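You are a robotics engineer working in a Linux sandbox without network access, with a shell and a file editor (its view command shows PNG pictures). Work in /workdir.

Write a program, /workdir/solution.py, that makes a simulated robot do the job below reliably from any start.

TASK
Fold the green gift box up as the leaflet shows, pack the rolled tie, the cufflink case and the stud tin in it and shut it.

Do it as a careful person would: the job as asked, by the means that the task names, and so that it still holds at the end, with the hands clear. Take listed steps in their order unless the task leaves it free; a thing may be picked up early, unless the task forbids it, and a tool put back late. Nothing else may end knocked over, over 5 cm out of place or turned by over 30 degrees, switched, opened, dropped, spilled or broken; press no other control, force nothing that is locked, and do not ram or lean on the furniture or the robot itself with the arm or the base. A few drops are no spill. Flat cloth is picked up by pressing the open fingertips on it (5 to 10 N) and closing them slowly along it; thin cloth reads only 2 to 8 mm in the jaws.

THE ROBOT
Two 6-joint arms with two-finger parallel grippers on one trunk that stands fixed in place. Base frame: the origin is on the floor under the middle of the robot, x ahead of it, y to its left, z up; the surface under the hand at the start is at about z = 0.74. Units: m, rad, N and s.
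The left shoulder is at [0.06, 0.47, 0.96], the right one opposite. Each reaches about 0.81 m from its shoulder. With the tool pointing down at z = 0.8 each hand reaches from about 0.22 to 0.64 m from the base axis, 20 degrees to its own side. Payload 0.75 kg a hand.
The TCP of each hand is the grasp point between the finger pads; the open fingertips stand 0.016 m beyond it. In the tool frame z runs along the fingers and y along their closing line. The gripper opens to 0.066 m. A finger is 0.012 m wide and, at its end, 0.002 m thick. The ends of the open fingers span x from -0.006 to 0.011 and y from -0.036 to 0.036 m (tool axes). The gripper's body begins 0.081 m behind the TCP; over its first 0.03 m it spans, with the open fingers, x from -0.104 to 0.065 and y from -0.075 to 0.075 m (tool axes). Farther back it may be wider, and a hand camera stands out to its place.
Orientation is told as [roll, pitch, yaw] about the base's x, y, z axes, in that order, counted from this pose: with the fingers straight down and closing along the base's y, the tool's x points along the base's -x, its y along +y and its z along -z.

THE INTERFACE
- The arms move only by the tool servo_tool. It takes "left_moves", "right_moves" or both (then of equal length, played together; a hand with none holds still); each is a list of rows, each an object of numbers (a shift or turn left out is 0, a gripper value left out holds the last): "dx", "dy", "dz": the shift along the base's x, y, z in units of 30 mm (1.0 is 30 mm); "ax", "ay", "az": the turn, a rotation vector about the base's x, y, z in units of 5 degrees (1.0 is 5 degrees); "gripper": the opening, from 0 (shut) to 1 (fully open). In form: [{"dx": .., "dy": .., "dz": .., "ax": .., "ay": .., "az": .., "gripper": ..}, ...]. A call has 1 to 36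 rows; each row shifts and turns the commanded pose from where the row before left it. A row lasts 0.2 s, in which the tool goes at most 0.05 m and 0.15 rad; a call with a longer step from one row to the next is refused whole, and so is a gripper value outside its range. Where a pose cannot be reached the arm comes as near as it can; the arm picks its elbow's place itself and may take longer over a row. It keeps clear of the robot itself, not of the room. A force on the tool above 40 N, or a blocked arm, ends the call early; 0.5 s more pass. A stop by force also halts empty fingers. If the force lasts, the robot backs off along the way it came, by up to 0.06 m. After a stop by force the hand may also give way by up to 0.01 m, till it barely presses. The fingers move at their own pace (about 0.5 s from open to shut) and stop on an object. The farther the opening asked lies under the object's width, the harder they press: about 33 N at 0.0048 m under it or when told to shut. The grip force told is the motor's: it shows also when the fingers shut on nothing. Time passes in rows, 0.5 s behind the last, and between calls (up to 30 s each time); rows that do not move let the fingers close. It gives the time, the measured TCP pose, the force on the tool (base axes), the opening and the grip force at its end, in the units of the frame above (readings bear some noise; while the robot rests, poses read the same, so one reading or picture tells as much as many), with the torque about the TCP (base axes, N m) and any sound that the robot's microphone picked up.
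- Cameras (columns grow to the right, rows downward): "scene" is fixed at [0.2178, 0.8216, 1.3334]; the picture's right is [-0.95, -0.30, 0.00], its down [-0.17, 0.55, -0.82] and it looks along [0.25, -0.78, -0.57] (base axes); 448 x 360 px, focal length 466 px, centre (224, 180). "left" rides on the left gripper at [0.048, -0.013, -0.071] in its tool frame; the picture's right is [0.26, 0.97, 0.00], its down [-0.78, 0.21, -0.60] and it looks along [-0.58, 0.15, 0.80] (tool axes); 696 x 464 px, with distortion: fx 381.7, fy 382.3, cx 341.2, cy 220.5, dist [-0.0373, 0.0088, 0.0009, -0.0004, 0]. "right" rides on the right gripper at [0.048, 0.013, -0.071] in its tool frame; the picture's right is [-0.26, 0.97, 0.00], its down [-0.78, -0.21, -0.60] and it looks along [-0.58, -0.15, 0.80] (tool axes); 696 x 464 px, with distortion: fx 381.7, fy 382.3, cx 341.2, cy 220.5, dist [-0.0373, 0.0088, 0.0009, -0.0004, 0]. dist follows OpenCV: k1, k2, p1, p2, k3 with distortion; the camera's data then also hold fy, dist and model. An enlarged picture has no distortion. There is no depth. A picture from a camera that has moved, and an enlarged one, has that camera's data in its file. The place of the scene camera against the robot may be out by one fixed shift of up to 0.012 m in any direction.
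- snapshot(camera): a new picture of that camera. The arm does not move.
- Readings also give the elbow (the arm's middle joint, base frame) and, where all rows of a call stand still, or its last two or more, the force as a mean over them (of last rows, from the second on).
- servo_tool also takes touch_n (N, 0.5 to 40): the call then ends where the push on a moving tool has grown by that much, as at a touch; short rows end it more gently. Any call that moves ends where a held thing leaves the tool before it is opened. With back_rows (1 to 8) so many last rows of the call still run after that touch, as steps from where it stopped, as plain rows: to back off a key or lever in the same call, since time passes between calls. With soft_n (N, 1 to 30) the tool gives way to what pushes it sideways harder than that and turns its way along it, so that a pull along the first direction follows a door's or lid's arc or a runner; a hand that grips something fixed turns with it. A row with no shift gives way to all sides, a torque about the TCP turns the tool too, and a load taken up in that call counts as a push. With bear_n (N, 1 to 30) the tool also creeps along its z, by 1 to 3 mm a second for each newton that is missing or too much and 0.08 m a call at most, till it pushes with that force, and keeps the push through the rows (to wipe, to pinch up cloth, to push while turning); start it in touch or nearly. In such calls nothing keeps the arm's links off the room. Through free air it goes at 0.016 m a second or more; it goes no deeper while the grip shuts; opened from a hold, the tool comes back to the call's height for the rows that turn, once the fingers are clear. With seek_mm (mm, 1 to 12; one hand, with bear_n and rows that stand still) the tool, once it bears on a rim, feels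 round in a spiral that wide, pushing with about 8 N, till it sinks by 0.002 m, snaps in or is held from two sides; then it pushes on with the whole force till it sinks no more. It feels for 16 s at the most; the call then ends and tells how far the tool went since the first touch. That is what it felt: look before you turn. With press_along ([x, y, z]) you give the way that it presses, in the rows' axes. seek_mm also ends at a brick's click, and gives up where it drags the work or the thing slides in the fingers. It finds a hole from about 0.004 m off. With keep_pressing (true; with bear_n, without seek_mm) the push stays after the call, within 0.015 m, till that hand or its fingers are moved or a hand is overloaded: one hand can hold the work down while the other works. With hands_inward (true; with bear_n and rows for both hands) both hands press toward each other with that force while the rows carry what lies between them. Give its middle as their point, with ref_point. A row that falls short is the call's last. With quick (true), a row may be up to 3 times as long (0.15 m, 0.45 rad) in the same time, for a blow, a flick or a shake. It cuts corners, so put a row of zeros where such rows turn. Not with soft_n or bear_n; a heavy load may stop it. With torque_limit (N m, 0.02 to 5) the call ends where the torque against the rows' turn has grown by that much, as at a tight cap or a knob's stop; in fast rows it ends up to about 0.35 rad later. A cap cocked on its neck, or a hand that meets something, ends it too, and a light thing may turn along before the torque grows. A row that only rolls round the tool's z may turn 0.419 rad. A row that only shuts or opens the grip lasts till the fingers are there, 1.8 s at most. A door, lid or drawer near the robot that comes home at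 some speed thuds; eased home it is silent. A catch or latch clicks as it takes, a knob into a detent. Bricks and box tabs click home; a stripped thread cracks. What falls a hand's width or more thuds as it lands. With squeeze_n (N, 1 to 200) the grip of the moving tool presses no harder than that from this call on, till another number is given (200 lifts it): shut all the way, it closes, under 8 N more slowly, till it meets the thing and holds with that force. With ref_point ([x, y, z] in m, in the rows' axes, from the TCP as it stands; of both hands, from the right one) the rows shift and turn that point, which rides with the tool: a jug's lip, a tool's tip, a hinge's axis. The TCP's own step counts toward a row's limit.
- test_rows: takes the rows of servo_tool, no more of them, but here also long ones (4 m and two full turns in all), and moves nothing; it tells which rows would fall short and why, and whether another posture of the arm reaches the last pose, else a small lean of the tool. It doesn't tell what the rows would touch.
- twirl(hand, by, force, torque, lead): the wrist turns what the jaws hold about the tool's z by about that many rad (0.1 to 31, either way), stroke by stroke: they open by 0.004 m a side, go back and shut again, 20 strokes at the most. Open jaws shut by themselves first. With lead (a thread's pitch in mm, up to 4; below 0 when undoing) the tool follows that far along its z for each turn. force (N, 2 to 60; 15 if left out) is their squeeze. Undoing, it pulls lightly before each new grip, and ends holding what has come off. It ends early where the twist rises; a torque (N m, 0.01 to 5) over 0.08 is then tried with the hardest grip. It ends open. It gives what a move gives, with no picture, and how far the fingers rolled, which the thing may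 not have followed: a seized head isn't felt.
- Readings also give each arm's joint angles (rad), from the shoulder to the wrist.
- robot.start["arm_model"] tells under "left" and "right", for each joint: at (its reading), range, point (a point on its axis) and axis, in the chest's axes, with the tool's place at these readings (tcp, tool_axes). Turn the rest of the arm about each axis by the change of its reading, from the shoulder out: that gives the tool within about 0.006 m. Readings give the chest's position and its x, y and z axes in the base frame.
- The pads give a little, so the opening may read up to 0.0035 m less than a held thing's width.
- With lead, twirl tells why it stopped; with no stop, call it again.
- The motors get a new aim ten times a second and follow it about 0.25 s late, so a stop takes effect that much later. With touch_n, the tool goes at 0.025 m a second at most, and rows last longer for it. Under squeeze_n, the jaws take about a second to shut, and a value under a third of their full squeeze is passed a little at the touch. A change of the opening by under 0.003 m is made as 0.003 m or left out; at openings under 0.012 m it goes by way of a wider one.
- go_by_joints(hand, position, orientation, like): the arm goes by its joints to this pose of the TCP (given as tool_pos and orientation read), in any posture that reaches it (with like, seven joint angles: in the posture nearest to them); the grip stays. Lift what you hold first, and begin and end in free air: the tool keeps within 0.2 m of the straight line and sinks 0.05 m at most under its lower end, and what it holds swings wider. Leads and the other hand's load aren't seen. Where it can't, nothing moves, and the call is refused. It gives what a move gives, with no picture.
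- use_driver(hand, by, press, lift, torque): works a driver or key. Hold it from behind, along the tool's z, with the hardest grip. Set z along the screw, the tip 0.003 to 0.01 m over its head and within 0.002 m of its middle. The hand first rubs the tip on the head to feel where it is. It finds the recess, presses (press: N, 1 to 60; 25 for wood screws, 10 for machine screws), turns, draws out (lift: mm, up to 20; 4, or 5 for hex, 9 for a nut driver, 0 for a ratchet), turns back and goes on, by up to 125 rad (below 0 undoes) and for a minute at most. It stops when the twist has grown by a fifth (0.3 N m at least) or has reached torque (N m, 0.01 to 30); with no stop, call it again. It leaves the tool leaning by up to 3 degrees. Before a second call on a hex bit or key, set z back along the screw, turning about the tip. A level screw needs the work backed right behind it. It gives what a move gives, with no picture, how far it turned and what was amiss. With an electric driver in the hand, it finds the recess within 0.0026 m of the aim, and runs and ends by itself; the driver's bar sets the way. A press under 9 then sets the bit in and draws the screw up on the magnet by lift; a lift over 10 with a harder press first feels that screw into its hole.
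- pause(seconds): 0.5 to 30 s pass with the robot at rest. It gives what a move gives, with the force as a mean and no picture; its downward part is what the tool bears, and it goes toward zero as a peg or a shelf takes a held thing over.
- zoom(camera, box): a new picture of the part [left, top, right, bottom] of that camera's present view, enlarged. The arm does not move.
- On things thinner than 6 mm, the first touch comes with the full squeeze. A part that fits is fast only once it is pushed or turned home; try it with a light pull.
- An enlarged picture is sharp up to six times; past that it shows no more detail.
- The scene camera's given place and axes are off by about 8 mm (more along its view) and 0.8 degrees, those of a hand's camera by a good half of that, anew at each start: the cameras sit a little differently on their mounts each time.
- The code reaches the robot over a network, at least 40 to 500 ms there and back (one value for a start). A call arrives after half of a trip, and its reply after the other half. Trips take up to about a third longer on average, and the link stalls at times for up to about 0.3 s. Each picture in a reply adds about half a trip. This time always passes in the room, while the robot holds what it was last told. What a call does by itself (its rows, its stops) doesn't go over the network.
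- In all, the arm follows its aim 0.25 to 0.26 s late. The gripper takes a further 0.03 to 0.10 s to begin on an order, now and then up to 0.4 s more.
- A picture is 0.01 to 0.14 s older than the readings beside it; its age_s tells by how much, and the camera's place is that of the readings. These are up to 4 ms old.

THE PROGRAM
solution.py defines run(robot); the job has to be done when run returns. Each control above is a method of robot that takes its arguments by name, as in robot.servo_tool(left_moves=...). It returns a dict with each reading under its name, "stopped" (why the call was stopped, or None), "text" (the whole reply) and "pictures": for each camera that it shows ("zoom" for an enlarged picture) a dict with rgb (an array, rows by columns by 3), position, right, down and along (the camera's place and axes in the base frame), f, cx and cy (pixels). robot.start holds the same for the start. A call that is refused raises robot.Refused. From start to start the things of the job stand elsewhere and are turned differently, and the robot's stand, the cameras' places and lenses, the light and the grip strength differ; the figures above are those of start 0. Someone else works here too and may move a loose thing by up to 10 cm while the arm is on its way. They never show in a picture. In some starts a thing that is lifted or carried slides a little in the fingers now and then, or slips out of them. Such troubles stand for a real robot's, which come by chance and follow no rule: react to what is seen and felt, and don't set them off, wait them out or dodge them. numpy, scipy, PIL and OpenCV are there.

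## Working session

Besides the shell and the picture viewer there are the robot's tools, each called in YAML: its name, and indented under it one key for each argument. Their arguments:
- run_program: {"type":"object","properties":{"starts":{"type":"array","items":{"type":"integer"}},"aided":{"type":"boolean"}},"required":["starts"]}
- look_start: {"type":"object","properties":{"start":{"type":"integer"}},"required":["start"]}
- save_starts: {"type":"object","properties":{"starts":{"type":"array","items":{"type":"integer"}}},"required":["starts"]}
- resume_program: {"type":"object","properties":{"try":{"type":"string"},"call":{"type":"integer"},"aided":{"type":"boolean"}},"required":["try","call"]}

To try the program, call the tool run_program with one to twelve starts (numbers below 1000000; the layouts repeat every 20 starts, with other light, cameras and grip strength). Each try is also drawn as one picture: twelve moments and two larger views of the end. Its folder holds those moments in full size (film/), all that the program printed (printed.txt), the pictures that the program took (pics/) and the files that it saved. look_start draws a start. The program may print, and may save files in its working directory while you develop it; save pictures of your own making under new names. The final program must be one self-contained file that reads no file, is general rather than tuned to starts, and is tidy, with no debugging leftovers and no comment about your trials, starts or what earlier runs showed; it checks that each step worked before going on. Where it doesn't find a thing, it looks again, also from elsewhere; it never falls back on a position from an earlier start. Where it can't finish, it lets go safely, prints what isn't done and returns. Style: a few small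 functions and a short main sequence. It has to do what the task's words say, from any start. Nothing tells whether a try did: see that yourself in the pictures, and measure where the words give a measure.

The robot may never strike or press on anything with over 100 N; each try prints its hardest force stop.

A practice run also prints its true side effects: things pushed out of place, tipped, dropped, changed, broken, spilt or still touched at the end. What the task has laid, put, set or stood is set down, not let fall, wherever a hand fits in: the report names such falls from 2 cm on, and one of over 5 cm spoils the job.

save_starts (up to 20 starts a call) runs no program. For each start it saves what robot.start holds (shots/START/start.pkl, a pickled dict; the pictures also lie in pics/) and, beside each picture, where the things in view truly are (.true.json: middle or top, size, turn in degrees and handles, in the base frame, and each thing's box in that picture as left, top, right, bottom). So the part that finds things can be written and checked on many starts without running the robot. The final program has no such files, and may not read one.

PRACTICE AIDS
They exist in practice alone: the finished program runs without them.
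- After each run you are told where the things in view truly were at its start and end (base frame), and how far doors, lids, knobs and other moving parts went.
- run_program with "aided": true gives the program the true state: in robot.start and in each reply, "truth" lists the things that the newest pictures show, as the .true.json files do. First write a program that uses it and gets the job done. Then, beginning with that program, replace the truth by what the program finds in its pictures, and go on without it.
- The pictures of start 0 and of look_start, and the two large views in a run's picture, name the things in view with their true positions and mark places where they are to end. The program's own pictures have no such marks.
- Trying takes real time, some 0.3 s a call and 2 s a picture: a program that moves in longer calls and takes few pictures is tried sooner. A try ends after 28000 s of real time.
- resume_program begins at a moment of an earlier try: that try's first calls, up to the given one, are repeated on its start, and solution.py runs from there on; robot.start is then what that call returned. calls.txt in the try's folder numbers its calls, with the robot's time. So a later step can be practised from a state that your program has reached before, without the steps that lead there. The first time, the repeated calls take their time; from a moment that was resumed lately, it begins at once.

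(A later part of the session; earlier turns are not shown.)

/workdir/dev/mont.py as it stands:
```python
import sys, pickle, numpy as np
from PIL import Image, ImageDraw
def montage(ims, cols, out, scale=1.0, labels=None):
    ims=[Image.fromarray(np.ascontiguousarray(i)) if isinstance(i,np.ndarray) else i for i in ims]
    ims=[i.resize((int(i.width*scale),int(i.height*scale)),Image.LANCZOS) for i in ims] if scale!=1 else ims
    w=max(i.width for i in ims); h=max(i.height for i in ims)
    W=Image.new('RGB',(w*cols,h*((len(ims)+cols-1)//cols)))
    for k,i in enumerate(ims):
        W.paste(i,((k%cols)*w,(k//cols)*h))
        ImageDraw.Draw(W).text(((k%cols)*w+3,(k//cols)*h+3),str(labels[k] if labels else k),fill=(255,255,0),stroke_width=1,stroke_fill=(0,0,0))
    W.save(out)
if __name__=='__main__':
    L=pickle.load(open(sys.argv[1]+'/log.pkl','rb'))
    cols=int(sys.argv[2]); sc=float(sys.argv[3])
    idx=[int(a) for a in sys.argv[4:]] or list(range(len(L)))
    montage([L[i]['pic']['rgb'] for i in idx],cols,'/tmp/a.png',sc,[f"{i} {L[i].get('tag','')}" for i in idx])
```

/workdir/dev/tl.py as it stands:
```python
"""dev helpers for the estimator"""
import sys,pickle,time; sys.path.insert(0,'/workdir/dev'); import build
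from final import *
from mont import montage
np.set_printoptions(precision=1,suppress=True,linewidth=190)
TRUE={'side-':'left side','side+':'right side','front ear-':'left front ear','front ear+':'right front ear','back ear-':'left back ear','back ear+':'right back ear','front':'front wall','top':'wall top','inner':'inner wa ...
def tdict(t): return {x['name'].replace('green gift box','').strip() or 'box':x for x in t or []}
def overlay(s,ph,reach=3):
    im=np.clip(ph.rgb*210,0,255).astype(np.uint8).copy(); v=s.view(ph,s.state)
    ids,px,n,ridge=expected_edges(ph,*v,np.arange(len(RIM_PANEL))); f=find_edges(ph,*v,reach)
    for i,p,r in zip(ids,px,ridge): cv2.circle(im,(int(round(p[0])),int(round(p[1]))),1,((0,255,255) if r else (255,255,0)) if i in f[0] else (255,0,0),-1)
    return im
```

```bash
cd /workdir && cat dev/src/j_*.py dev/src/z_*.py; cat dev/mk.py; cat dev/off.py dev/t6.py
```

```text
# ---------------------------------------------------------------- the back wall, the packing and the lid

LAST_PLACE = 338, -25, 0
BACK_CREASE = np.array([0, 81.5, 1.5])
PUSHER = hand(-X, Y, 35)


def backward(angle):
    """The direction of the back wall or of the lid when it has been turned up by an angle."""
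    return UP * sin(angle) + Y * cos(angle)


def press_ear(job, name):
    """Ploughs a back ear flat against its side wall, so that it rests square and out of the back wall's way."""
    bring(job, LAST_PLACE, slack=1.5)
    arm, side = job.left, 1 if '+' in name else -1
    jaws = lambda inside, v, opening, z=30: tips(hand(-X, Y, 18), (side * (91.5 - inside + opening / 2), v, z), opening)
    pin(job, job.right, 0, -15, z=3, lean=22, closing=-Y, force=15)
    job.approach(arm, jaws(30, 116, 50))
    job.work(arm, jaws(30, 95, 50), jaws(24, 46, 40), pace=6)
    job.work(arm, jaws(12, 44, 14), pace=6)
    job.clasp(arm, 0, squeeze_n=15)
    job.work(arm, jaws(28, 50, 40), jaws(28, 75, 40, 85), pace=10, squeeze_n=30)
    job.look({name: 95})


def hoist(job):
    """Pinches a wing and lifts the lid by it, which breaks in the back wall's crease."""
    bring(job, LAST_PLACE, slack=1.5)
    arm = job.left
    wing = lambda angle, opening, back=0: tips(
        about(X, angle) @ hand(X, Y, 35), BACK_CREASE + about(X, angle) @ ((84, 106.5, 22.5) + backward(55) * back), opening)
    pin(job, job.right, 0, 5, z=3, lean=22, closing=-Y, force=20)
    job.approach(arm, wing(0, 30, 30))
    job.work(arm, wing(0, 30))
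    job.clasp(arm, 0, squeeze_n=20)
    for angle, force in (25, 4.3), (55, 3):
        job.work(arm, wing(angle, 0), pace=6, push=backward(angle + 90) * force)
    job.work(arm, wing(25, 0))
    job.clasp(arm, 30)
    job.work(arm, wing(25, 30, 50))
    job.look({'back': 14, 'lid': 0})


def under_lid(back, lid, lap, gap=0):
    """The waypoint at which the lid's far edge rests on the slanted fingers, lap mm up from their tips."""
    edge = BACK_CREASE + 48 * backward(back) + 153.3 * backward(back + lid)
    return tips(PUSHER, edge - lap * backward(55) + (7 + 0.36 * lap + gap) * backward(-35), 0)


def on_lid(back, lid, distance):
    """The waypoint at which the fingertips touch the lid's outer face, at a distance from its crease."""
    slope = back + lid
    point = BACK_CREASE + 48 * backward(back) + distance * backward(slope)
    return tips(PUSHER, point + (1.5 + 5.5 * abs(cos(slope - 55))) * backward(slope - 90), 0)


def lift_lid(job):
    """Slips the left fingers under the lid's far edge and pushes it nearly upright."""
    arm, back, lid = job.left, job.box['back'], job.box['lid']
    R, p, _ = under_lid(back, lid, 28)
    job.approach(arm, (R, p + Y * 60, 0))
    job.work(arm, (R, p + Y * 10, 0))
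    job.work(arm, under_lid(back, lid, 28, -1), pace=3, push=-Y * 2, squeeze_n=10)
    for a, b, lap in np.linspace((back, lid, 28), (80, 8, 16), 6)[1:]:
        job.work(arm, under_lid(a, b, lap), pace=6, push=backward(a + b + 90) * 2)


def stand_back_wall(job):
    pin(job, job.right, 0, 5, z=3, lean=22, closing=-Y, force=20)
    lift_lid(job)
    job.work(job.left, under_lid(60, 8, 16), under_lid(35, 5, 10, 25), pace=10)
    job.look({'back': 31, 'lid': 3})


def raise_back_wall(job):
    box = job.box
    for name in 'back ear+', 'back ear-':
        job.persist(f'square the {name}', lambda: box[name] > 85, lambda: press_ear(job, name))
    job.persist('start the back wall', lambda: box['back'] > 9, lambda: hoist(job))
    job.persist('raise the back wall', lambda: box['back'] > 24, lambda: stand_back_wall(job))


def is_packed(job, thing):
    """Whether a thing stands in the box, clear of the wings' and the flap's way down the walls."""
    foot, yaw = job.places[thing.name]
    u, v, _ = job.box.axes.T @ (foot - job.box.at(0, 0, 0) + [about(UP, yaw) @ (*corner, 0) for corner in thing.outline]).T
    return abs(u).max() < 85 and -67 < v.min() and v.max() < 84


def put_in(job, thing):
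    spot(job, thing)
    move_thing(job, thing, job.box.at(*thing.berth, THICK), job.box.axes @ thing.closing, False, 66)
    spot(job, thing)


def pack(job):
    for thing in THINGS:
        job.persist(f'pack the {thing.name}', lambda: is_packed(job, thing), lambda: put_in(job, thing))


def close_lid(job):
    """The left hand brings the lid over while the right holds the front wall, then steers the flap in behind it."""
    bring(job, LAST_PLACE, slack=1.5)
    left, right = job.arms
    tucker = lambda v, z: tips(hand(Y, -Y, 30), (0, v, z), 0)
    pin(job, right, 0, -78.5, z=51, lean=35, closing=-Y, force=15)
    lift_lid(job)
    for station in (90, 10, 135), (90, 25, 118), (90, 42, 105):
        job.work(left, on_lid(*station), pace=6)
    job.work(right, tucker(-85, 60), tucker(-115, 66), pace=6)
    for station in (90, 55, 100), (89, 71, 100):
        job.work(left, on_lid(*station), pace=6)
    for point in (-95, 65), (-82, 58), (-68, 55):
        job.work(right, tucker(*point), pace=3)
    job.work(left, on_lid(87, 82, 100), pace=3, push=-UP * 3)
    job.work(right, tucker(-95, 60), tucker(-120, 110), pace=6)
    job.work(left, on_lid(88, 92, 100), pace=3, push=-UP * 2)
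    job.work(left, on_lid(88, 80, 100), pace=3)
    job.work(left, on_lid(88, 50, 100), pace=5)
    job.box['back'], job.box['lid'], job.box['flap'] = 88, 92, 87
    job.look({'back': 88, 'lid': 92})


def shut(job):
    box = job.box
    job.persist('shut the lid', lambda: box['back'] + box['lid'] > 176, lambda: close_lid(job), tries=3)
# ---------------------------------------------------------------- the job

def run(robot):
    job = Job(robot)
    try:
        note_things(job, job.calibrate(), least=0.6)
        clear_the_table(job)
        job.look()
        for crease in SIDES:
            bend(job, crease)
        fold_ears(job)
        fold_front(job)
        for crease in LID_PARTS:
            bend(job, crease)
        raise_back_wall(job)
        pack(job)
        shut(job)
    except (Trouble, robot.Refused) as trouble:
        print(f'The job is not finished: {trouble}')
        job.back_off()
"""mk.py [--upto STEP] [--resume RUN CALL] [--body CODE]: solution.py = final.py + harness"""
import argparse,sys; sys.path.insert(0,'/workdir/dev'); import build
a=argparse.ArgumentParser(); a.add_argument('--upto',default=''); a.add_argument('--resume',nargs=2); a.add_argument('--body',default=''); a=a.parse_args()
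steps='park drag slide nick pry sweep turn_ear lift_front break_top lock_front press_ear hoist stand_back_wall put_in close_lid fold_ears fold_front raise_back_wall pack shut'.split()
open('/workdir/solution.py','w').write(open('/workdir/dev/final.py').read()+f"\nUPTO={a.upto!r}; RESUME={a.resume and (a.resume[0],int(a.resume[1]))!r}; BODY={a.body!r}; STEPS={steps!r}\n"+open('/workdir/dev/harness.py').read())
"""offline access to a run's photos"""
from tl import *
import json,glob,os,copy
import final
SH={n: n.replace('front ear', 'fe').replace('back ear', 'be').replace('side', 's').replace('wing', 'w').replace('front', 'F').replace('top', 'T').replace('inner', 'I').replace('back', 'B').replace('lid', 'L').replace('flap', 'fl') for n in TRUE}
class Run:
    def __init__(s,name):
        s.dir=glob.glob(f'/workdir/runs/{name}')[0]; s.log=pickle.load(open(s.dir+'/log.pkl','rb')); m=s.log['model']
        s.arms=[Arm(a,m) for a in ('left','right')]; s.meta={p['call']:p for p in s.log['photos']}
    def photo(s,call):
        m=s.meta[call]; f=f"{s.dir}/pics/{call:03d}_{m['side']}"; pic=json.load(open(f+'.json')); pic['rgb']=cv2.imread(f+'.png')[...,::-1]
        arm=s.arms[m['side']=='right']; arm.q=m['q']; return Photo(pic,arm)
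    def sight(s,blob):
        S=pickle.loads(blob); box=Sight(s.arms); box.__dict__.update(S['box']); return box
def true_pose(T): b=T['box']; return np.array([b['centre'][0]*1000,b['centre'][1]*1000,b['yaw']])
def true_angles(T): return {n:T[t]['now'] for n,t in TRUE.items() if t in T}
from off import *
from scipy.optimize import least_squares
# residuals of the calibration with the box pose known, with and without extra parameters
for name in sys.argv[1:]:
    r=Run(name); calls=sorted(r.meta)[:12]; photos=[r.photo(c) for c in calls]; box=r.sight(r.log['looks'][0]['before']); tp=true_pose(r.meta[calls[0]]['T'])
    box.state[ANGLES]=0
    edges=[find_edges(p,*box.view(p,box.state),4) for p in photos]; print(name,'shares',np.round([e[3] for e in edges],2).tolist())
    print('  rms',[round(float(np.std(box.misses(p,box.state,np.zeros(6),e))),2) for p,e in zip(photos,edges)])
    frames=panel_frames(box.state[ANGLES])
    for k,arm in enumerate(r.arms):
        sel=[(p,e) for p,e in zip(photos,edges) if p.arm is arm]
        for label,extra in (('plain',[0,0,0,0,0]),('xy',[5,5,0,0,0]),('xyz',[5,5,5,0,0]),('xyz tilt',[5,5,5,.01,.01])):
            sc=np.r_[ARM_DOUBT,extra]
            def res(x):
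                st=box.state.copy(); e=x*sc; st[12*k:12*k+12]=e[:12]; out=[]
                for p,(ids,px,n,_) in sel:
                    R,c=box.camera(p,st); Q=turn([e[15],e[16],0]); R,c=Q@R,arm.points[1]+Q@(c-arm.points[1])+e[12:15]; back=about(UP,-tp[2])
                    out.append(((p.pixels((back@R,back@(c-[tp[0],tp[1],TABLE])),placed(frames,RIM_PANEL[ids],RIM_POINT[ids]))-px)*n).sum(1))
                return np.r_[np.concatenate(out),x]
            f=least_squares(res,np.r_[box.state[12*k:12*k+12]/ARM_DOUBT,np.zeros(5)],loss='soft_l1',f_scale=.5); e=f.x*sc
            print('  ',arm.side,label,'rms %.2f'%np.std(f.fun[:-17]),np.degrees(e[:6]),e[9:12],e[12:15],np.degrees(e[15:]))
```

```bash
cd /workdir && cat dev/harness.py dev/tl.py dev/show.sh; head -20 runs/068_start6/calls.txt; sh dev/show.sh 068 '1,12p' 220
```

```text
# ================================================================ dev harness
import pickle as _pk, builtins as _b, time as _t, traceback as _tb
np.set_printoptions(precision=1, suppress=True, linewidth=200)
_OUT = open('out.txt', 'w'); _FINE = open('fine.txt', 'w')
def print(*a): _b.print(*a, file=_OUT, flush=True); _b.print(*a, file=_FINE, flush=True)
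_TRUE = {'side-':'left side','side+':'right side','front ear-':'left front ear','front ear+':'right front ear','back ear-':'left back ear','back ear+':'right back ear','front':'front wall','top':'wall top','inner':'inner wall','back':'back wall','lid':'lid','wing-':'left lid wing','wing+':'right lid wing','flap':'lid flap'}
_SH = {n: n.replace('front ear', 'fe').replace('back ear', 'be').replace('side', 's').replace('wing', 'w').replace('front', 'F').replace('top', 'T').replace('inner', 'I').replace('back', 'B').replace('lid', 'L').replace('flap', 'fl') for n in _TRUE}
class _Done(Exception): pass
class _H:
    calls = 0; time = 0; T = {}; job = None; looks = []; states = {}; reply = None; photos = []
def _true_pose():
    b = _H.T.get('box'); return None if not b else np.array([b['centre'][0] * 1000, b['centre'][1] * 1000, b['yaw']])
def _true_angles(): return {n: _H.T[t]['now'] for n, t in _TRUE.items() if t in _H.T}
def _tr(): return f"{_true_pose()} " + ' '.join(f'{_SH[n]}={a:.0f}' for n, a in _true_angles().items() if abs(a) > 0.7) + (f" tilt {_H.T['box']['tilt']}" if _H.T.get('box', {}).get('tilt') else '')
class _Proxy:
    def __init__(s, robot): s._r = robot; s.start = robot.start; s.Refused = robot.Refused; s._note(robot.start)
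    def _note(s, r):
        _H.time = r.get('time', _H.time); _H.reply = r = {**(_H.reply or {}), **r}
        for t in r.get('truth') or []:
            n = t['name'].replace('green gift box', '').strip() or 'box'; old = _H.T.get(n); _H.T[n] = t
            if old and n in ('box', 'rolled tie', 'cufflink case', 'stud tin', 'box leaflet'):
                d = 1000 * np.linalg.norm(np.subtract(t['centre'], old['centre']))
                if d > (15 if n == 'box' else 4):
                    far = min(np.linalg.norm(np.subtract(t['centre'], r[a + '_tool_pos'])) for a in ('left', 'right'))
                    if far > (0.27 if n == 'box' else 0.05) or n == 'box leaflet': print(f'  !! {n} moved {d:.0f} to {t["centre"]} call {_H.calls} hand {far:.2f} away')
    def __getattr__(s, name):
        def call(**k):
            _H.calls += 1; r = getattr(s._r, name)(**k); s._note(r)
            if name == 'servo_tool':
                a = 'left' if 'left_moves' in k else 'right'; heard = [l for l in r['text'].split('\n') if 'heard' in l]
                arm = getattr(_H.job, a); box = _H.job.box; tp = _true_pose(); arm.read(r); R, p = arm.pose()
                B, o = (box.axes, box.at(0, 0, 0)) if tp is None else (about(UP, tp[2]), np.r_[tp[:2], TABLE])
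                _b.print(f'   {_H.calls} {a[0]}', *[B.T @ (p + R @ [0, f * arm.width / 2, TIP] - o) for f in (-1, 1)], f'w {arm.width:.1f} F', B.T @ r[a + '_wrist_force'], '|', _tr(), *heard, file=_FINE, flush=True)
                if heard or r['stopped']: print(f'  .. call {_H.calls}', a, (r['stopped'] or '')[:90], *heard)
            return r
        return call
def _dump():
    _pk.dump(dict(looks=_H.looks, states=_H.states, photos=_H.photos, model={k: v for k, v in _H.start.items() if k != 'pictures'}), open('log.pkl', 'wb'))
def _state(job):
    return _pk.dumps(dict(box={k: v for k, v in job.box.__dict__.items() if k != 'arms'}, arms=[a.__dict__ for a in job.arms], job={k: v for k, v in job.__dict__.items() if k not in ('robot', 'left', 'right', 'arms', 'box')}, T=_H.T))
def _wrap(owner, name, before=None, after=None):
    f = owner[name] if isinstance(owner, dict) else getattr(owner, name)
    def g(*a, **k):
        before and before(*a, **k); r = f(*a, **k); after and after(r, *a, **k); return r
    owner.__setitem__(name, g) if isinstance(owner, dict) else setattr(owner, name, g)
def _report(tag, job):
    tp, ta, box = _true_pose(), _true_angles(), job.box
    if tp is None: return print(f'    {tag} [{_H.calls}]', box.state[POSE], ' '.join(f'{_SH[n]}={box[n]:.0f}' for n in _TRUE if abs(box[n]) > 1.5))
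    print(f'    {tag} [{_H.calls}] err', box.state[POSE] - tp, '|', _tr(), '|', ' '.join(f'{_SH[n]}~{box[n]:.0f}' for n, a in ta.items() if abs(box[n] - a) > 2.5))
def _photo(r, job, arm):
    r.call = _H.calls; _H.photos.append(dict(call=_H.calls, side=arm.side, q=arm.q, T=dict(_H.T), state=job.box.state.copy()))
def _pre_look(job, *a, **k): _H.before = _state(job)
def _post_look(r, job, *a, **k):
    _H.looks.append(dict(call=_H.calls, before=_H.before, args=(a, k), after=job.box.state.copy(), T=dict(_H.T), share=r)); _report('look %.2f' % r, job); _H.states[_H.calls] = _state(job); _dump()
def _post_cal(r, job):
    _report('calibrated', job); print('    offsets', *[np.degrees(a.offset) for a in job.arms], 'eye', job.box.state[9:12], job.box.state[21:24], 'sd', np.degrees(np.sqrt(np.diag(job.box.doubt))[np.r_[0:6, 12:18]]).round(2).tolist())
def _post_spot(r, job, thing):
    t = _H.T.get(thing.name); _H.states[_H.calls] = _state(job)
    print(f'    spot {thing.name} [{_H.calls}]', r[0][:2], r[1], *(('err', r[0][:2] - 1000 * np.array(t['centre'][:2]), round((r[1] - t['yaw'] + 90) % 180 - 90) if thing is CASE else '', 'z', t['centre'][2], 'tilt', t.get('tilt')) if t else ()))
def _step(name):
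    def before(job, *a, **k):
        tag = name + ' ' + ' '.join(str(getattr(x, 'name', x)) for x in a[:1])
        if UPTO and tag.startswith(UPTO): raise _Done()
        print(f'{tag} t={_H.time:.0f}')
    return before
_wrap(Job, 'photo', after=_photo); _wrap(Job, 'look', _pre_look, _post_look); _wrap(Job, 'calibrate', after=_post_cal); _wrap(globals(), 'spot', after=_post_spot)
for _n in STEPS: _n in globals() and _wrap(globals(), _n, _step(_n))
_init, _run = Job.__init__, run
def _job_init(job, robot):
    _init(job, robot); _H.job = job
    if RESUME:
        S = _pk.loads(_H.old['states'][RESUME[1]]); job.box.__dict__.update(S['box']); job.__dict__.update(S['job']); _H.T = {**S['T'], **_H.T}
        for a, d in zip(job.arms, S['arms']): a.__dict__.update(d)
Job.__init__ = _job_init
def run(robot):
    if RESUME:
        _H.old = _pk.load(open(f'/workdir/runs/{RESUME[0]}/log.pkl', 'rb')); _H.calls = RESUME[1]
        for k in ('arm_model', 'chest position'): robot.start.setdefault(k, _H.old['model'][k])
    _H.start = robot.start; t0 = _t.time()
    try:
        if BODY: exec(BODY, {**globals(), 'job': Job(_Proxy(robot))})
        else: _run(_Proxy(robot))
    except _Done: pass
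    except Exception: print(_tb.format_exc())
    print(f'END t={_H.time:.0f} calls {_H.calls} wall {_t.time() - t0:.0f} from {_t.strftime("%H:%M:%S", _t.gmtime(t0))} cpu {_t.process_time():.0f}', _tr(), [(n, _H.T[n]['centre']) for n in ('rolled tie', 'cufflink case', 'stud tin') if n in _H.T]); _dump()
"""dev helpers for the estimator"""
import sys,pickle,time; sys.path.insert(0,'/workdir/dev'); import build
from final import *
from mont import montage
np.set_printoptions(precision=1,suppress=True,linewidth=190)
TRUE={'side-':'left side','side+':'right side','front ear-':'left front ear','front ear+':'right front ear','back ear-':'left back ear','back ear+':'right back ear','front':'front wall','top':'wall top','inner':'inner wall','back':'back wall','lid':'lid','wing-':'left lid wing','wing+':'right lid wing','flap':'lid flap'}
def tdict(t): return {x['name'].replace('green gift box','').strip() or 'box':x for x in t or []}
def overlay(s,ph,reach=3):
    im=np.clip(ph.rgb*210,0,255).astype(np.uint8).copy(); v=s.view(ph,s.state)
    ids,px,n,ridge=expected_edges(ph,*v,np.arange(len(RIM_PANEL))); f=find_edges(ph,*v,reach)
    for i,p,r in zip(ids,px,ridge): cv2.circle(im,(int(round(p[0])),int(round(p[1]))),1,((0,255,255) if r else (255,255,0)) if i in f[0] else (255,0,0),-1)
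    return im
for d in $(ls -d /workdir/runs/${1}_*); do echo "### $(basename $d)"; cat $d/${4:-out}.txt | sed 's/  */ /g; s/\[ /[/g' | sed "${2:-}" | cut -c1-${3:-200}; done
1 6.7 s servo_tool
2 10.0 s servo_tool
3 10.1 s snapshot
4 15.6 s servo_tool
5 15.6 s snapshot
6 23.3 s servo_tool
7 24.5 s servo_tool
8 24.5 s snapshot
9 29.2 s servo_tool
10 29.2 s snapshot
11 31.7 s servo_tool
12 31.8 s snapshot
13 35.2 s servo_tool
14 35.3 s snapshot
15 38.0 s servo_tool
16 40.6 s servo_tool
17 40.7 s snapshot
18 45.8 s servo_tool
19 45.8 s snapshot
20 53.1 s servo_tool
### 068_start12
 calibrated [27] err [4.7 0.6 0.1] | [432. 249. -34.] | 
 calibrated [27] err [4.7 0.6 0.1] | [432. 249. -34.] | 
 offsets [-0.6 -0.3 0.4 1.5 -1.3 0.8] [-0.4 -0.2 0.3 1.2 -1.7 -1. ] eye [-5.4 0.9 -0.2] [-3. -0.3 -1.9] sd [0.09, 0.13, 0.14, 0.05, 0.09, 0.4, 0.06, 0.16, 0.18, 0.06, 0.07, 0.4]
 offsets [-0.6 -0.3 0.4 1.5 -1.3 0.8] [-0.4 -0.2 0.3 1.2 -1.7 -1. ] eye [-5.4 0.9 -0.2] [-3. -0.3 -1.9] sd [0.09, 0.13, 0.14, 0.05, 0.09, 0.4, 0.06, 0.16, 0.18, 0.06, 0.07, 0.4]
park cufflink case t=64
park cufflink case t=64
 spot cufflink case [30] [526.1 32.2] 30 err [5.1 1.2] 4 z 0.753 tilt 0
 spot cufflink case [30] [526.1 32.2] 30 err [5.1 1.2] 4 z 0.753 tilt 0
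 spot cufflink case [42] [546.9 -291.7] 177 err [4.9 -0.7] 0 z 0.753 tilt 0
 spot cufflink case [42] [546.9 -291.7] 177 err [4.9 -0.7] 0 z 0.753 tilt 0
park rolled tie t=100
park rolled tie t=100
 spot rolled tie [45] [540. -142.3] 0 err [5. 1.7] z 0.757 tilt 0
 spot rolled tie [45] [540. -142.3] 0 err [5. 1.7] z 0.757 tilt 0
 spot rolled tie [57] [445. -289.8] 0 err [6. 1.2] z 0.757 tilt 0
 spot rolled tie [57] [445. -289.8] 0 err [6. 1.2] z 0.757 tilt 0
park stud tin t=127
park stud tin t=127
 spot stud tin [60] [388.9 -3.7] 0 err [5.9 1.3] z 0.751 tilt 0
 spot stud tin [60] [388.9 -3.7] 0 err [5.9 1.3] z 0.751 tilt 0
 spot stud tin [72] [345.2 -291.1] 0 err [5.2 -0.1] z 0.751 tilt 0
 spot stud tin [72] [345.2 -291.1] 0 err [5.2 -0.1] z 0.751 tilt 0
 look 0.91 [76] err [4.7 1.2 0.1] | [432. 249. -34.] | 
 look 0.91 [76] err [4.7 1.2 0.1] | [432. 249. -34.] | 
drag (330, 55, 0) t=166
 look 0.12 [86] err [37.5 46.8 15. ] | [273. 81. -22.] | 
drag (330, 55, 0) t=191
 look 0.91 [96] err [4.7 0.2 0.3] | [298. 8. -16.] | 
drag (330, 55, 0) t=212
 look 0.89 [106] err [4.1 -0.3 0.4] | [307. 63. -11.] | 
drag (330, 55, 0) t=232
 look 0.91 [116] err [4.2 -0.2 0.2] | [340. 56. -7.] | 
drag (330, 55, 0) t=251
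 look 0.85 [126] err [3.8 -0.3 0.5] | [316. 56. -3.] | 
drag (330, 55, 0) t=270
 look 0.91 [136] err [4.7 0.3 0.3] | [336. 58. -1.] | 
drag (330, 55, 0) t=288
 look 0.91 [146] err [4.3 0.3 0.3] | [322. 51. -1.] | 
nick side+ t=304
 look 0.83 [163] err [4.2 -0.3 0.4] | [315. 46. 0.] | s+~53
sweep side+ t=344
 look 0.81 [189] err [4.6 -0.2 0.5] | [315. 47. 0.] | s+~55 fe+~-4 be+~-11
drag (330, 55, 0) t=399
 look 0.84 [199] err [4. -0.4 -0.1] | [331. 55. 1.] | s+~60 fe+~-5 be+~-11
sweep side+ t=417
 look 0.84 [224] err [4.3 0.1 -0.1] | [331. 54. 1.] | s+~54 fe+~-4 be+~-11
sweep side+ t=471
 look 0.84 [250] err [4.9 0. -0.2] | [330. 52. 1.] | s+~55 fe+~-4 be+~-12
sweep side+ t=526
 look 0.85 [276] err [4.4 0.1 -0.2] | [331. 53. 1.] | s+~55 fe+~-5 be+~-11
sweep side+ t=584
 look 0.85 [301] err [5. -0.5 -0.2] | [331. 54. 1.] | s+~54 fe+~-4 be+~-11
sweep side+ t=639
 look 0.84 [327] err [4.3 0.3 -0.1] | [332. 53. 1.] | s+~55 fe+~-4 be+~-12
The job is not finished: could not bend the side+ panel
END t=695 calls 327 wall 529 from 01:24:26 cpu 26 [332. 53. 1.] [('rolled tie', [0.439, -0.291, 0.757]), ('cufflink case', [0.542, -0.291, 0.753]), ('stud tin', [0.34, -0.291, 0.751])]
### 068_start18
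 calibrated [27] err [1. 0.2 -0.1] | [387. 6. -13.] | 
 calibrated [27] err [1. 0.2 -0.1] | [387. 6. -13.] | 
 offsets [-0.2 -0. 0. 0.4 -0.3 1.5] [1.1 0.3 -0.2 -3. -0.4 -1.9] eye [4.8 0.1 -1.9] [-0.2 1.3 11.2] sd [0.08, 0.12, 0.13, 0.05, 0.08, 0.41, 0.08, 0.13, 0.15, 0.06, 0.09, 0.42]
 offsets [-0.2 -0. 0. 0.4 -0.3 1.5] [1.1 0.3 -0.2 -3. -0.4 -1.9] eye [4.8 0.1 -1.9] [-0.2 1.3 11.2] sd [0.08, 0.12, 0.13, 0.05, 0.08, 0.41, 0.08, 0.13, 0.15, 0.06, 0.09, 0.42]
park stud tin t=70
park stud tin t=70
 spot stud tin [30] [567.3 -127.3] 0 err [2.3 0.7] z 0.751 tilt 0
 spot stud tin [30] [567.3 -127.3] 0 err [2.3 0.7] z 0.751 tilt 0
 spot stud tin [42] [486.1 -290.7] 0 err [2.1 0.3] z 0.751 tilt 0
 spot stud tin [42] [486.1 -290.7] 0 err [2.1 0.3] z 0.751 tilt 0
 look 0.92 [46] err [1.3 0.2 -0.1] | [387. 6. -13.] | 
 look 0.92 [46] err [1.3 0.2 -0.1] | [387. 6. -13.] | 
drag (330, 55, 0) t=110
drag (330, 55, 0) t=110
 look 0.92 [56] err [0.8 0.6 0.4] | [331. 64. 1.] | 
 look 0.92 [56] err [0.8 0.6 0.4] | [331. 64. 1.] | 
nick side+ t=133
nick side+ t=133
 look 0.82 [73] err [0.5 -0.2 0.5] | [316. 61. 2.] s+=3 | s+~49
 look 0.82 [73] err [0.5 -0.2 0.5] | [316. 61. 2.] s+=3 | s+~49
sweep side+ t=175
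sweep side+ t=175
 look 0.83 [99] err [0.7 0.5 0.3] | [315. 59. 2.] s+=3 | s+~50 fe+~-5 be+~-12
 look 0.83 [99] err [0.7 0.5 0.3] | [315. 59. 2.] s+=3 | s+~50 fe+~-5 be+~-12
drag (330, 55, 0) t=235
 look 0.84 [109] err [0.6 0.5 0. ] | [326. 52. 1.] s+=3 | s+~55 fe+~-4 be+~-13
sweep side+ t=255
 look 0.86 [134] err [0.6 0.3 0. ] | [326. 52. 1.] s+=3 | s+~52 fe+~-5 be+~-11
sweep side+ t=314
 look 0.85 [160] err [0.9 0.5 -0.1] | [325. 50. 1.] s+=3 | s+~52 be+~-12
sweep side+ t=374
 look 0.85 [186] err [0.5 -0.2 -0.2] | [325. 50. 1.] s+=3 | s+~52 be+~-11
sweep side+ t=435
 look 0.85 [212] err [0.8 0.2 0.5] | [323. 45. 0.] s+=3 | s+~52 fe+~-4 be+~-12
drag (330, 55, 0) t=496
 look 0.86 [222] err [1.1 0.1 0.6] | [335. 55. 0.] s+=3 | s+~57 fe+~-5 be+~-12
drag (330, 55, 0) t=515
 look 0.86 [232] err [1.3 0. 0.3] | [323. 52. 0.] s+=3 | s+~51 fe+~-5 be+~-12
sweep side+ t=535
 look 0.85 [258] err [1.1 0.1 0.2] | [323. 51. 0.] s+=3 | s+~52 fe+~-4 be+~-11
The job is not finished: could not bend the side+ panel
END t=595 calls 258 wall 448 from 01:24:27 cpu 21 [323. 51. 0.] s+=3 [('rolled tie', [0.572, -0.323, 0.757]), ('cufflink case', [0.317, -0.36, 0.753]), ('stud tin', [0.484, -0.291, 0.751])]
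### 068_start3
 calibrated [27] err [-0.8 0.4 -0.7] | [305. 193. 1.] | 
 calibrated [27] err [-0.8 0.4 -0.7] | [305. 193. 1.] | 
 offsets [-0.9 -0.3 0.2 2.4 -0.3 -3.1] [-0.2 0.6 -0.6 -1.3 2.7 -0. ] eye [-3.9 6.1 1.2] [2.2 -2.7 0.3] sd [0.13, 0.13, 0.18, 0.06, 0.12, 0.42, 0.07, 0.16, 0.2, 0.06, 0.09, 0.4]
 offsets [-0.9 -0.3 0.2 2.4 -0.3 -3.1] [-0.2 0.6 -0.6 -1.3 2.7 -0. ] eye [-3.9 6.1 1.2] [2.2 -2.7 0.3] sd [0.13, 0.13, 0.18, 0.06, 0.12, 0.42, 0.07, 0.16, 0.2, 0.06, 0.09, 0.4]
park rolled tie t=62
park rolled tie t=62
 spot rolled tie [30] [567.5 -58.6] 0 err [-1.5 -4.6] z 0.757 tilt 0
 spot rolled tie [30] [567.5 -58.6] 0 err [-1.5 -4.6] z 0.757 tilt 0
 spot rolled tie [42] [548.2 -292.8] 0 err [-2.8 -5.8] z 0.757 tilt 0
 spot rolled tie [42] [548.2 -292.8] 0 err [-2.8 -5.8] z 0.757 tilt 0
park stud tin t=94
park stud tin t=94
 spot stud tin [45] [322.5 -69.7] 0 err [-2.5 0.3] z 0.751 tilt 0
 spot stud tin [45] [322.5 -69.7] 0 err [-2.5 0.3] z 0.751 tilt 0
 !! stud tin moved 24 to [0.328, -0.095, 0.751] call 50 hand 0.06 away
< truncated lines 237-299 >
...fl~81
 look 0.73 [41] err [-0.1 3.6 0.6] | [473. 122. -1.] | s-~4 s+~71 fe+~-42 be+~79 B~21 L~54 w-~87 w+~103 fl~81
park cufflink case t=93
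park cufflink case t=93
 spot cufflink case [44] [646. -99.4] 75 err [4. 8.6] -5 z 0.753 tilt 0
 spot cufflink case [44] [646. -99.4] 75 err [4. 8.6] -5 z 0.753 tilt 0
set the cufflink case aside: the cufflink case is out of reach
 look 0.73 [49] err [-0.3 3.8 0.6] | [473. 122. -1.] | s-~6 s+~72 fe+~-42 be+~78 B~38 L~36 w-~84 w+~113 fl~84
park cufflink case t=115
 spot cufflink case [52] [646.4 -99.4] 72 err [4.4 8.6] -8 z 0.753 tilt 0
 spot cufflink case [65] [568.9 -282.9] 21 err [3.9 6.1] 1 z 0.753 tilt 0
park stud tin t=158
 spot stud tin [69] [309.6 -38.2] 0 err [1.6 3.8] z 0.751 tilt 0
 spot stud tin [82] [461.6 -292.3] 0 err [3.6 4.7] z 0.751 tilt 0
park rolled tie t=195
 spot rolled tie [86] [325.7 -141.1] 0 err [1.7 4.9] z 0.757 tilt 0
 spot rolled tie [99] [366.4 -289. ] 0 err [4.4 6. ] z 0.757 tilt 0
 look 0.74 [104] err [-0.2 3.7 0.6] | [473. 122. -1.] | s-~5 s+~71 fe+~-43 be+~78 B~35 L~38 w-~84 w+~109 fl~84
drag (330, 55, 0) t=238
 look 0.10 [114] err [33.1 78.8 18.4] | [316. 44. -12.] | s-~5 s+~76 fe+~-43 be+~78 B~30 L~35 w-~82 w+~109 fl~87
drag (330, 55, 0) t=261
 look 0.09 [124] err [60.6 146.4 17.4] | [297. -15. -17.] | s-~5 s+~86 fe+~-43 be+~78 B~29 L~36 w-~82 w+~109 fl~87
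drag (330, 55, 0) t=282
 look 0.15 [134] err [45.8 106.5 20.6] | [273. -99. -18.] | s-~5 s+~82 fe+~-43 be+~78 B~24 L~34 w-~82 w+~109 fl~90
drag (330, 55, 0) t=302
 .. call 137 left stopped in row 4 (left hand): the force on the tool passed its limit at 40 N (the readings
bring the box into place: stopped in row 4 (left hand): the force on the tool passed its limit at 40 N (the readings are from after the stop); the commanded pose is now the measured one
 look 0.14 [142] err [33.7 55.4 16.3] | [273. -99. -18.] | s-~39 s+~91 fe-~-51 fe+~16 be-~41 be+~24 T~24 I~3 B~61 w-~6 w+~120 fl~84
drag (330, 55, 0) t=319
 look 0.15 [152] err [1. -9.7 -0.2] | [315. -14. -9.] | s-~40 s+~74 fe-~-51 fe+~18 be-~42 be+~24 T~29 I~7 B~55 w-~6 w+~119 fl~84
drag (330, 55, 0) t=347
 look 0.16 [162] err [-0.7 14.4 16.9] | [325. 65. -4.] | s-~38 s+~77 fe-~-51 fe+~22 be-~42 be+~24 T~25 I~3 B~57 w-~6 w+~115 fl~87
drag (330, 55, 0) t=369
 .. call 165 left stopped in row 3 (left hand): the force on the tool passed its limit at 40 N (the readings
bring the box into place: stopped in row 3 (left hand): the force on the tool passed its limit at 40 N (the readings are from after the stop); the commanded pose is now the measured one
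 look 0.09 [170] err [-4.1 21.8 14.5] | [327. 64. -4.] | s-~87 fe-~-18 fe+~-45 be-~-42 be+~117 F~79 T~123 I~3 B~44 L~28 w+~123 fl~81
drag (330, 55, 0) t=386
 look 0.14 [180] err [-2. -6.4 4. ] | [348. 37. -7.] | s-~82 fe-~-18 fe+~-40 be-~-43 be+~117 F~77 T~123 I~4 B~38 L~26 w+~123 fl~81
drag (330, 55, 0) t=410
 look 0.22 [190] err [-3.1 -37.1 -0.7] | [333. 61. -4.] | s-~88 fe-~-18 fe+~-35 be-~-43 be+~118 F~77 T~123 I~4 B~29 L~28 w+~129 fl~81
bend the side+ panel: could not bring the box into place
 look 0.47 [194] err [-2.6 -36.3 0.1] | [333. 61. -4.] | s-~14 fe-~5 fe+~-33 be-~45 be+~6 F~76 T~60 I~6 B~45 L~27 w+~117 fl~78
drag (330, 55, 0) t=434
 .. call 197 left stopped in row 4 (left hand): the force on the tool passed its limit at 40 N (the readings
bring the box into place: stopped in row 4 (left hand): the force on the tool passed its limit at 40 N (the readings are from after the stop); the commanded pose is now the measured one
 look 0.46 [202] err [-3.1 -44.2 -0.2] | [334. 60. -4.] | s-~17 fe-~-21 fe+~-39 be-~39 be+~11 T~118 I~66 B~42 L~30 w-~18 w+~117 fl~78
drag (330, 55, 0) t=458
 look 0.21 [212] err [-0.8 -78.4 0.7] | [333. 99. -1.] | s-~16 fe-~-21 fe+~-39 be-~38 be+~11 T~118 I~66 B~49 L~38 w-~18 w+~115 fl~78
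drag (330, 55, 0) t=485
 look 0.17 [222] err [2.2 -105.3 1.1] | [337. 133. 0.] | s-~16 fe-~-21 fe+~-39 be-~36 be+~12 T~118 I~66 B~54 L~37 w-~17 w+~116 fl~78
drag (330, 55, 0) t=505
 .. call 225 right stopped in row 5 (right hand): the force on the tool passed its limit at 40 N (the reading
bring the box into place: stopped in row 5 (right hand): the force on the tool passed its limit at 40 N (the readings are from after the stop); the commanded pose is now the measured one
 look 0.23 [230] err [2.9 -98.9 1. ] | [337. 133. 0.] | s-~12 s+~62 fe-~-18 fe+~-39 be-~42 be+~-20 T~120 I~66 B~31 L~42 w-~69 w+~120 fl~73
drag (330, 55, 0) t=521
 look 0.20 [240] err [1.5 -113.8 -1.3] | [331. 154. 0.] | s-~9 s+~62 fe-~-18 fe+~-39 be-~42 be+~-13 T~120 I~66 B~32 L~38 w-~81 w+~120 fl~75
drag (330, 55, 0) t=547
 .. call 243 left stopped in row 4 (left hand): the force on the tool passed its limit at 40 N (the readings
bring the box into place: stopped in row 4 (left hand): the force on the tool passed its limit at 40 N (the readings are from after the stop); the commanded pose is now the measured one
 look 0.18 [248] err [11. -34.3 21.1] | [333. 152. 0.] | s-~31 s+~13 fe-~105 fe+~-51 be-~-51 be+~75 F~15 T~120 I~105 B~75 L~123 w-~72 w+~18
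drag (330, 55, 0) t=564
 look 0.13 [258] err [14.3 38.9 19.9] | [329. 79. -3.] | s-~31 s+~3 fe-~105 fe+~-51 be-~-51 be+~76 F~18 T~120 I~105 B~78 L~123 w-~72 w+~18
drag (330, 55, 0) t=588
 look 0.09 [268] err [-2.9 54.5 46.6] | [323. 7. -5.] | s-~33 fe-~105 fe+~-58 be-~-51 be+~76 F~18 T~119 I~105 B~82 L~127 w-~67 w+~18
drag (330, 55, 0) t=606
 look 0.37 [278] err [1.9 -16.5 89.7] | [323. 7. -5.] | s-~30 fe-~110 fe+~-58 be-~-51 be+~73 F~13 T~119 I~105 B~78 L~127 w-~67 w+~18
bend the side+ panel: could not bring the box into place
 look 0.26 [282] err [-3.2 -14.8 92.1] | [323. 7. -5.] | s-~52 s+~60 fe-~109 fe+~-7 be-~-6 be+~-39 F~120 I~60 L~94 w-~56 w+~-5 fl~3
drag (330, 55, 0) t=632
 look 0.19 [296] err [-10.6 -7.7 91.5] | [323. 7. -5.] | s-~52 s+~66 fe-~111 be-~-6 be+~-34 F~120 I~60 L~98 w-~56 w+~-5
drag (330, 55, 0) t=675
 look 0.19 [311] err [-10.9 -8.7 91.5] | [323. 7. -5.] | s-~51 s+~63 fe-~111 be-~-6 be+~-31 F~120 I~60 L~98 w-~56 w+~-6
drag (330, 55, 0) t=714
 look 0.18 [325] err [-10.5 -7.3 91.4] | [323. 7. -5.] | s-~48 s+~65 fe-~113 be-~-6 be+~-29 F~120 I~60 L~98 w-~56 w+~-7
drag (330, 55, 0) t=751
 look 0.18 [340] err [43.2 27.8 90.2] | [323. 7. -5.] | s-~62 s+~59 fe-~118 be+~-29 F~116 I~49 L~99 w-~56 w+~-9
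drag (330, 55, 0) t=789
 look 0.22 [353] err [55.1 34.4 89.9] | [323. 7. -5.] | s-~58 s+~62 fe-~117 be-~-5 be+~-29 F~115 I~36 L~91 w-~56 w+~-11
drag (330, 55, 0) t=828
 look 0.09 [366] err [55.7 27.9 90. ] | [323. 7. -5.] | s-~66 s+~62 fe-~108 be-~5 be+~-29 F~111 I~35 L~92 w-~55 w+~-14
drag (330, 55, 0) t=861
 .. call 367 left stopped in row 3 (left hand): the force on the tool passed its limit at 40 N (the readings
bring the box into place: stopped in row 3 (left hand): the force on the tool passed its limit at 40 N (the readings are from after the stop) (hand on the other arm); the commanded pose is now the measured one
 .. call 369 left stopped in row 8 (left hand): the force on the tool passed its limit at 40 N (the readings
bend the side+ panel: stopped in row 8 (left hand): the force on the tool passed its limit at 40 N (the readings are from after the stop) (hand on the other arm); the commanded pose is now the measured one
 look 0.27 [373] err [46.2 24.9 91. ] | [323. 7. -5.] | s-~77 s+~51 fe-~95 fe+~105 be-~-51 be+~15 F~102 T~83 I~119 B~30 L~41 w+~120 fl~114
drag (330, 55, 0) t=872
 .. call 383 left stopped in row 16 (left hand): the arm was blocked (hand on the other arm); the commanded 
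bring the box into place: stopped in row 16 (left hand): the arm was blocked (hand on the other arm); the commanded pose is now the measured one
 look 0.30 [387] err [41.3 11.5 91.2] | [323. 7. -5.] | s-~83 s+~71 fe-~89 fe+~96 be+~-6 F~99 T~87 I~119 B~19 L~84 w-~120 w+~123 fl~123
drag (330, 55, 0) t=916
 look 0.18 [400] err [37.7 6.8 91.3] | [323. 7. -5.] | s-~89 s+~73 fe-~80 fe+~86 be+~-4 F~91 T~89 I~122 B~13 L~91 w-~120 w+~123 fl~123
drag (330, 55, 0) t=954
 look 0.21 [414] err [28.4 21.4 90.8] | [323. 7. -5.] | s-~94 s+~81 fe-~70 fe+~93 be+~-6 F~98 T~95 I~125 B~13 L~90 w-~120 w+~123 fl~123
drag (330, 55, 0) t=977
 look 0.23 [426] err [38. 20.3 90.7] | [323. 7. -5.] | s-~96 s+~80 fe-~78 fe+~91 be+~-6 F~92 T~92 I~119 B~14 L~87 w-~120 w+~123 fl~120
drag (330, 55, 0) t=1008
 look 0.30 [437] err [38.2 -2.4 90.1] | [323. 7. -5.] | s-~102 s+~74 fe-~79 fe+~90 be+~-6 F~92 T~91 I~118 B~14 L~88 w-~120 w+~123 fl~120
drag (330, 55, 0) t=1042
 look 0.26 [448] err [35.7 -7.5 90. ] | [323. 7. -5.] | s-~105 s+~70 fe-~78 fe+~88 be+~-6 F~90 T~93 I~119 B~14 L~88 w-~120 w+~123 fl~120
drag (330, 55, 0) t=1078
bring the box into place: a pose is out of reach
 look 0.35 [458] err [35.6 -6.4 91. ] | [323. 7. -5.] | s-~81 s+~74 fe-~71 fe+~86 be+~-6 F~90 T~95 I~119 w+~75 fl~120
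drag (330, 55, 0) t=1106
 look 0.28 [470] err [34.8 -2. 90.1] | [323. 7. -5.] | s-~97 s+~79 fe-~75 fe+~84 be+~-6 F~88 T~96 I~118 w+~75 fl~120
drag (330, 55, 0) t=1147
 look 0.27 [481] err [34.6 -5.1 90. ] | [323. 7. -5.] | s-~102 s+~73 fe-~75 fe+~86 be+~-6 F~89 T~96 I~117 w+~75 fl~120
bend the side+ panel: could not bring the box into place
 look 0.26 [485] err [34.6 -7.4 91. ] | [323. 7. -5.] | s-~84 fe-~68 fe+~111 be-~-5 be+~93 F~90 T~100 I~114 B~6 L~45 w+~75
drag (330, 55, 0) t=1184
 look 0.24 [497] err [32.7 -1. 90.5] | [323. 7. -5.] | s-~97 fe-~65 fe+~110 be-~-11 be+~93 F~87 T~103 I~114 B~7 L~46 w+~75
drag (330, 55, 0) t=1226
 look 0.25 [508] err [29.4 -7.1 90.4] | [323. 7. -5.] | s-~106 fe-~61 fe+~108 be-~-22 be+~93 F~84 T~106 I~114 B~8 L~46 w+~75
drag (330, 55, 0) t=1262
bring the box into place: a pose is out of reach
 look 0.35 [518] err [12.4 -4.7 90.2] | [323. 7. -5.] | s-~76 s+~-3 fe-~4 fe+~-30 be-~-45 be+~-33 F~60 T~119 I~125 B~60
drag (330, 55, 0) t=1291
bring the box into place: a pose is out of reach
 look 0.31 [530] err [8.4 -2.5 89.8] | [323. 7. -5.] | s-~111 s+~104 fe-~48 fe+~45 be-~99 be+~90 F~61 T~124 I~123 B~88 L~87 w-~81 w+~78 fl~32
drag (330, 55, 0) t=1327
bring the box into place: a pose is out of reach
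 look 0.32 [538] err [-0.1 -13.9 90.2] | [323. 7. -5.] | s+~52 fe-~100 fe+~-36 be-~-51 be+~42 F~52 I~113 B~12 L~84 fl~4
drag (330, 55, 0) t=1356
bring the box into place: a pose is out of reach
 look 0.15 [547] err [15.3 72.7 108.2] | [323. 7. -5.] | s-~78 s+~80 fe-~73 fe+~84 be-~-6 be+~75 F~91 T~21 I~105 B~24 L~26 fl~72
drag (330, 55, 0) t=1391
 look 0.24 [560] err [35.6 30.5 89.9] | [323. 7. -5.] | s-~67 s+~86 fe-~89 fe+~87 be-~-6 be+~75 F~96 T~22 I~105 B~19 L~28 fl~72
drag (330, 55, 0) t=1436
 look 0.12 [572] err [43.2 31.3 91.9] | [323. 7. -5.] | s-~62 s+~87 fe-~94 fe+~89 be-~-6 be+~75 F~95 T~22 I~105 B~8 L~24 fl~72
drag (330, 55, 0) t=1470
 look 0.23 [583] err [14.9 4.4 90.4] | [323. 7. -5.] | s-~68 s+~86 fe-~101 fe+~93 be-~-5 be+~75 F~99 T~23 I~105 B~8 L~24 fl~72
bend the side+ panel: could not bring the box into place
 look 0.20 [587] err [14.9 0.5 91. ] | [323. 7. -5.] | s-~63 s+~62 fe-~-49 fe+~70 be-~18 be+~-18 F~109 T~122 I~119
drag (330, 55, 0) t=1501
 look 0.23 [598] err [40.5 5.7 90.1] | [323. 7. -5.] | s-~61 s+~61 fe-~-51 fe+~80 be-~17 be+~-21 F~97 T~107 I~103
drag (330, 55, 0) t=1538
bring the box into place: a pose is out of reach
bend the side+ panel: a pose is out of reach
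The job is not finished: a pose is out of reach
Traceback (most recent call last):
 File "solution.py", line 664, in persist
 attempt()
 ~~~~~~~^^
 File "solution.py", line 849, in <lambda>
 job.persist('bring the box into place', there, lambda: (slide if 'front' in job.box.fixed else drag)(job, place), tries=9)
 ~~~~~~~~~~~~~~~~~~~~~~~~~~~~~~~~~~~~~~~~~~~~~^^^^^^^^^^^^
 File "solution.py", line 1245, in g
 before and before(*a, **k); r = f(*a, **k); after and after(r, *a, **k); return r
 ~^^^^^^^^^
 File "solution.py", line 830, in drag
 return job.look()
 ~~~~~~~~^^
 File "solution.py", line 1245, in g
 before and before(*a, **k); r = f(*a, **k); after and after(r, *a, **k); return r
 ~^^^^^^^^^
 File "solution.py", line 614, in look
 photos, box = self.watch(), self.box
 ~~~~~~~~~~^^
 File "solution.py", line 607, in watch
 self.rise(arm)
 ~~~~~~~~~^^^^^
 File "solution.py", line 572, in rise
 self.follow(arm, [(R, p, arm.grip)], pace=3)
 ~~~~~~~~~~~^^^^^^^^^^^^^^^^^^^^^^^^^^^^^^^^^
 File "solution.py", line 186, in follow
 raise Trouble('a pose is out of reach')
<run_path>.Trouble: a pose is out of reach

During handling of the above exception, another exception occurred:

Traceback (most recent call last):
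 File "solution.py", line 664, in persist
 attempt()
 ~~~~~~~^^
 File "solution.py", line 914, in attempt
 bring(job, crease.place)
 ~~~~~^^^^^^^^^^^^^^^^^^^
 File "solution.py", line 849, in bring
 job.persist('bring the box into place', there, lambda: (slide if 'front' in job.box.fixed else drag)(job, place), tries=9)
 ~~~~~~~~~~~^^^^^^^^^^^^^^^^^^^^^^^^^^^^^^^^^^^^^^^^^^^^^^^^^^^^^^^^^^^^^^^^^^^^^^^^^^^^^^^^^^^^^^^^^^^^^^^^^^^^^^^^^^^^^^^
 File "solution.py", line 667, in persist
 self.back_off()
 ~~~~~~~~~~~~~^^
 File "solution.py", line 656, in back_off
 self.rise(arm)
 ~~~~~~~~~^^^^^
 File "solution.py", line 572, in rise
 self.follow(arm, [(R, p, arm.grip)], pace=3)
 ~~~~~~~~~~~^^^^^^^^^^^^^^^^^^^^^^^^^^^^^^^^^
 File "solution.py", line 186, in follow
 raise Trouble('a pose is out of reach')
<run_path>.Trouble: a pose is out of reach

During handling of the above exception, another exception occurred:

Traceback (most recent call last):
 File "solution.py", line 1187, in run
 bend(job, crease)
 ~~~~^^^^^^^^^^^^^
 File "solution.py", line 919, in bend
 job.persist(f'bend the {crease.name} panel', lambda: job.box[crease.name] > crease.least, attempt, tries=6)
 ~~~~~~~~~~~^^^^^^^^^^^^^^^^^^^^^^^^^^^^^^^^^^^^^^^^^^^^^^^^^^^^^^^^^^^^^^^^^^^^^^^^^^^^^^^^^^^^^^^^^^^^^^^^
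 File "solution.py", line 667, in persist
 self.back_off()
 ~~~~~~~~~~~~~^^
 File "solution.py", line 656, in back_off
 self.rise(arm)
 ~~~~~~~~~^^^^^
 File "solution.py", line 572, in rise
 self.follow(arm, [(R, p, arm.grip)], pace=3)
 ~~~~~~~~~~~^^^^^^^^^^^^^^^^^^^^^^^^^^^^^^^^^
 File "solution.py", line 186, in follow
 raise Trouble('a pose is out of reach')
<run_path>.Trouble: a pose is out of reach

During handling of the above exception, another exception occurred:

Traceback (most recent call last):
 File "solution.py", line 1283, in run
 else: _run(_Proxy(robot))
 ~~~~^^^^^^^^^^^^^^^
 File "solution.py", line 1197, in run
 job.back_off()
 ~~~~~~~~~~~~^^
 File "solution.py", line 656, in back_off
 self.rise(arm)
 ~~~~~~~~~^^^^^
 File "solution.py", line 572, in rise
 self.follow(arm, [(R, p, arm.grip)], pace=3)
 ~~~~~~~~~~~^^^^^^^^^^^^^^^^^^^^^^^^^^^^^^^^^
 File "solution.py", line 186, in follow
 raise Trouble('a pose is out of reach')
<run_path>.Trouble: a pose is out of reach

END t=1551 calls 602 wall 1118 from 01:24:28 cpu 179 [323. 7. -5.] [('rolled tie', [0.362, -0.295, 0.757]), ('cufflink case', [0.565, -0.289, 0.753]), ('stud tin', [0.458, -0.297, 0.751])]
```

```bash
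cd /workdir/dev && sed -i 's/{call:03d}_/{call+1:03d}_/' off.py && sed -i "s/\${2:-}/\${2:-}/" show.sh && time python3 t6.py 068_start6 068_start12 068_start3 068_start18 2>&1 | cut -c1-200
```

```text
Traceback (most recent call last):
  File "/workdir/dev/t6.py", line 5, in <module>
    r=Run(name); calls=sorted(r.meta)[:12]; photos=[r.photo(c) for c in calls]; box=r.sight(r.log['looks'][0]['before']); tp=true_pose(r.meta[calls[0]]['T'])
                                                    ~~~~~~~^^^
  File "/workdir/dev/off.py", line 11, in photo
    m=s.meta[call]; f=f"{s.dir}/pics/{call+1:03d}_{m['side']}"; pic=json.load(open(f+'.json')); pic['rgb']=cv2.imread(f+'.png')[...,::-1]
                                                                              ~~~~^^^^^^^^^^^
FileNotFoundError: [Errno 2] No such file or directory: '/workdir/runs/068_start6/pics/006_left.json'
real	0m1.209s
user	0m0.764s
sys	0m0.167s
```

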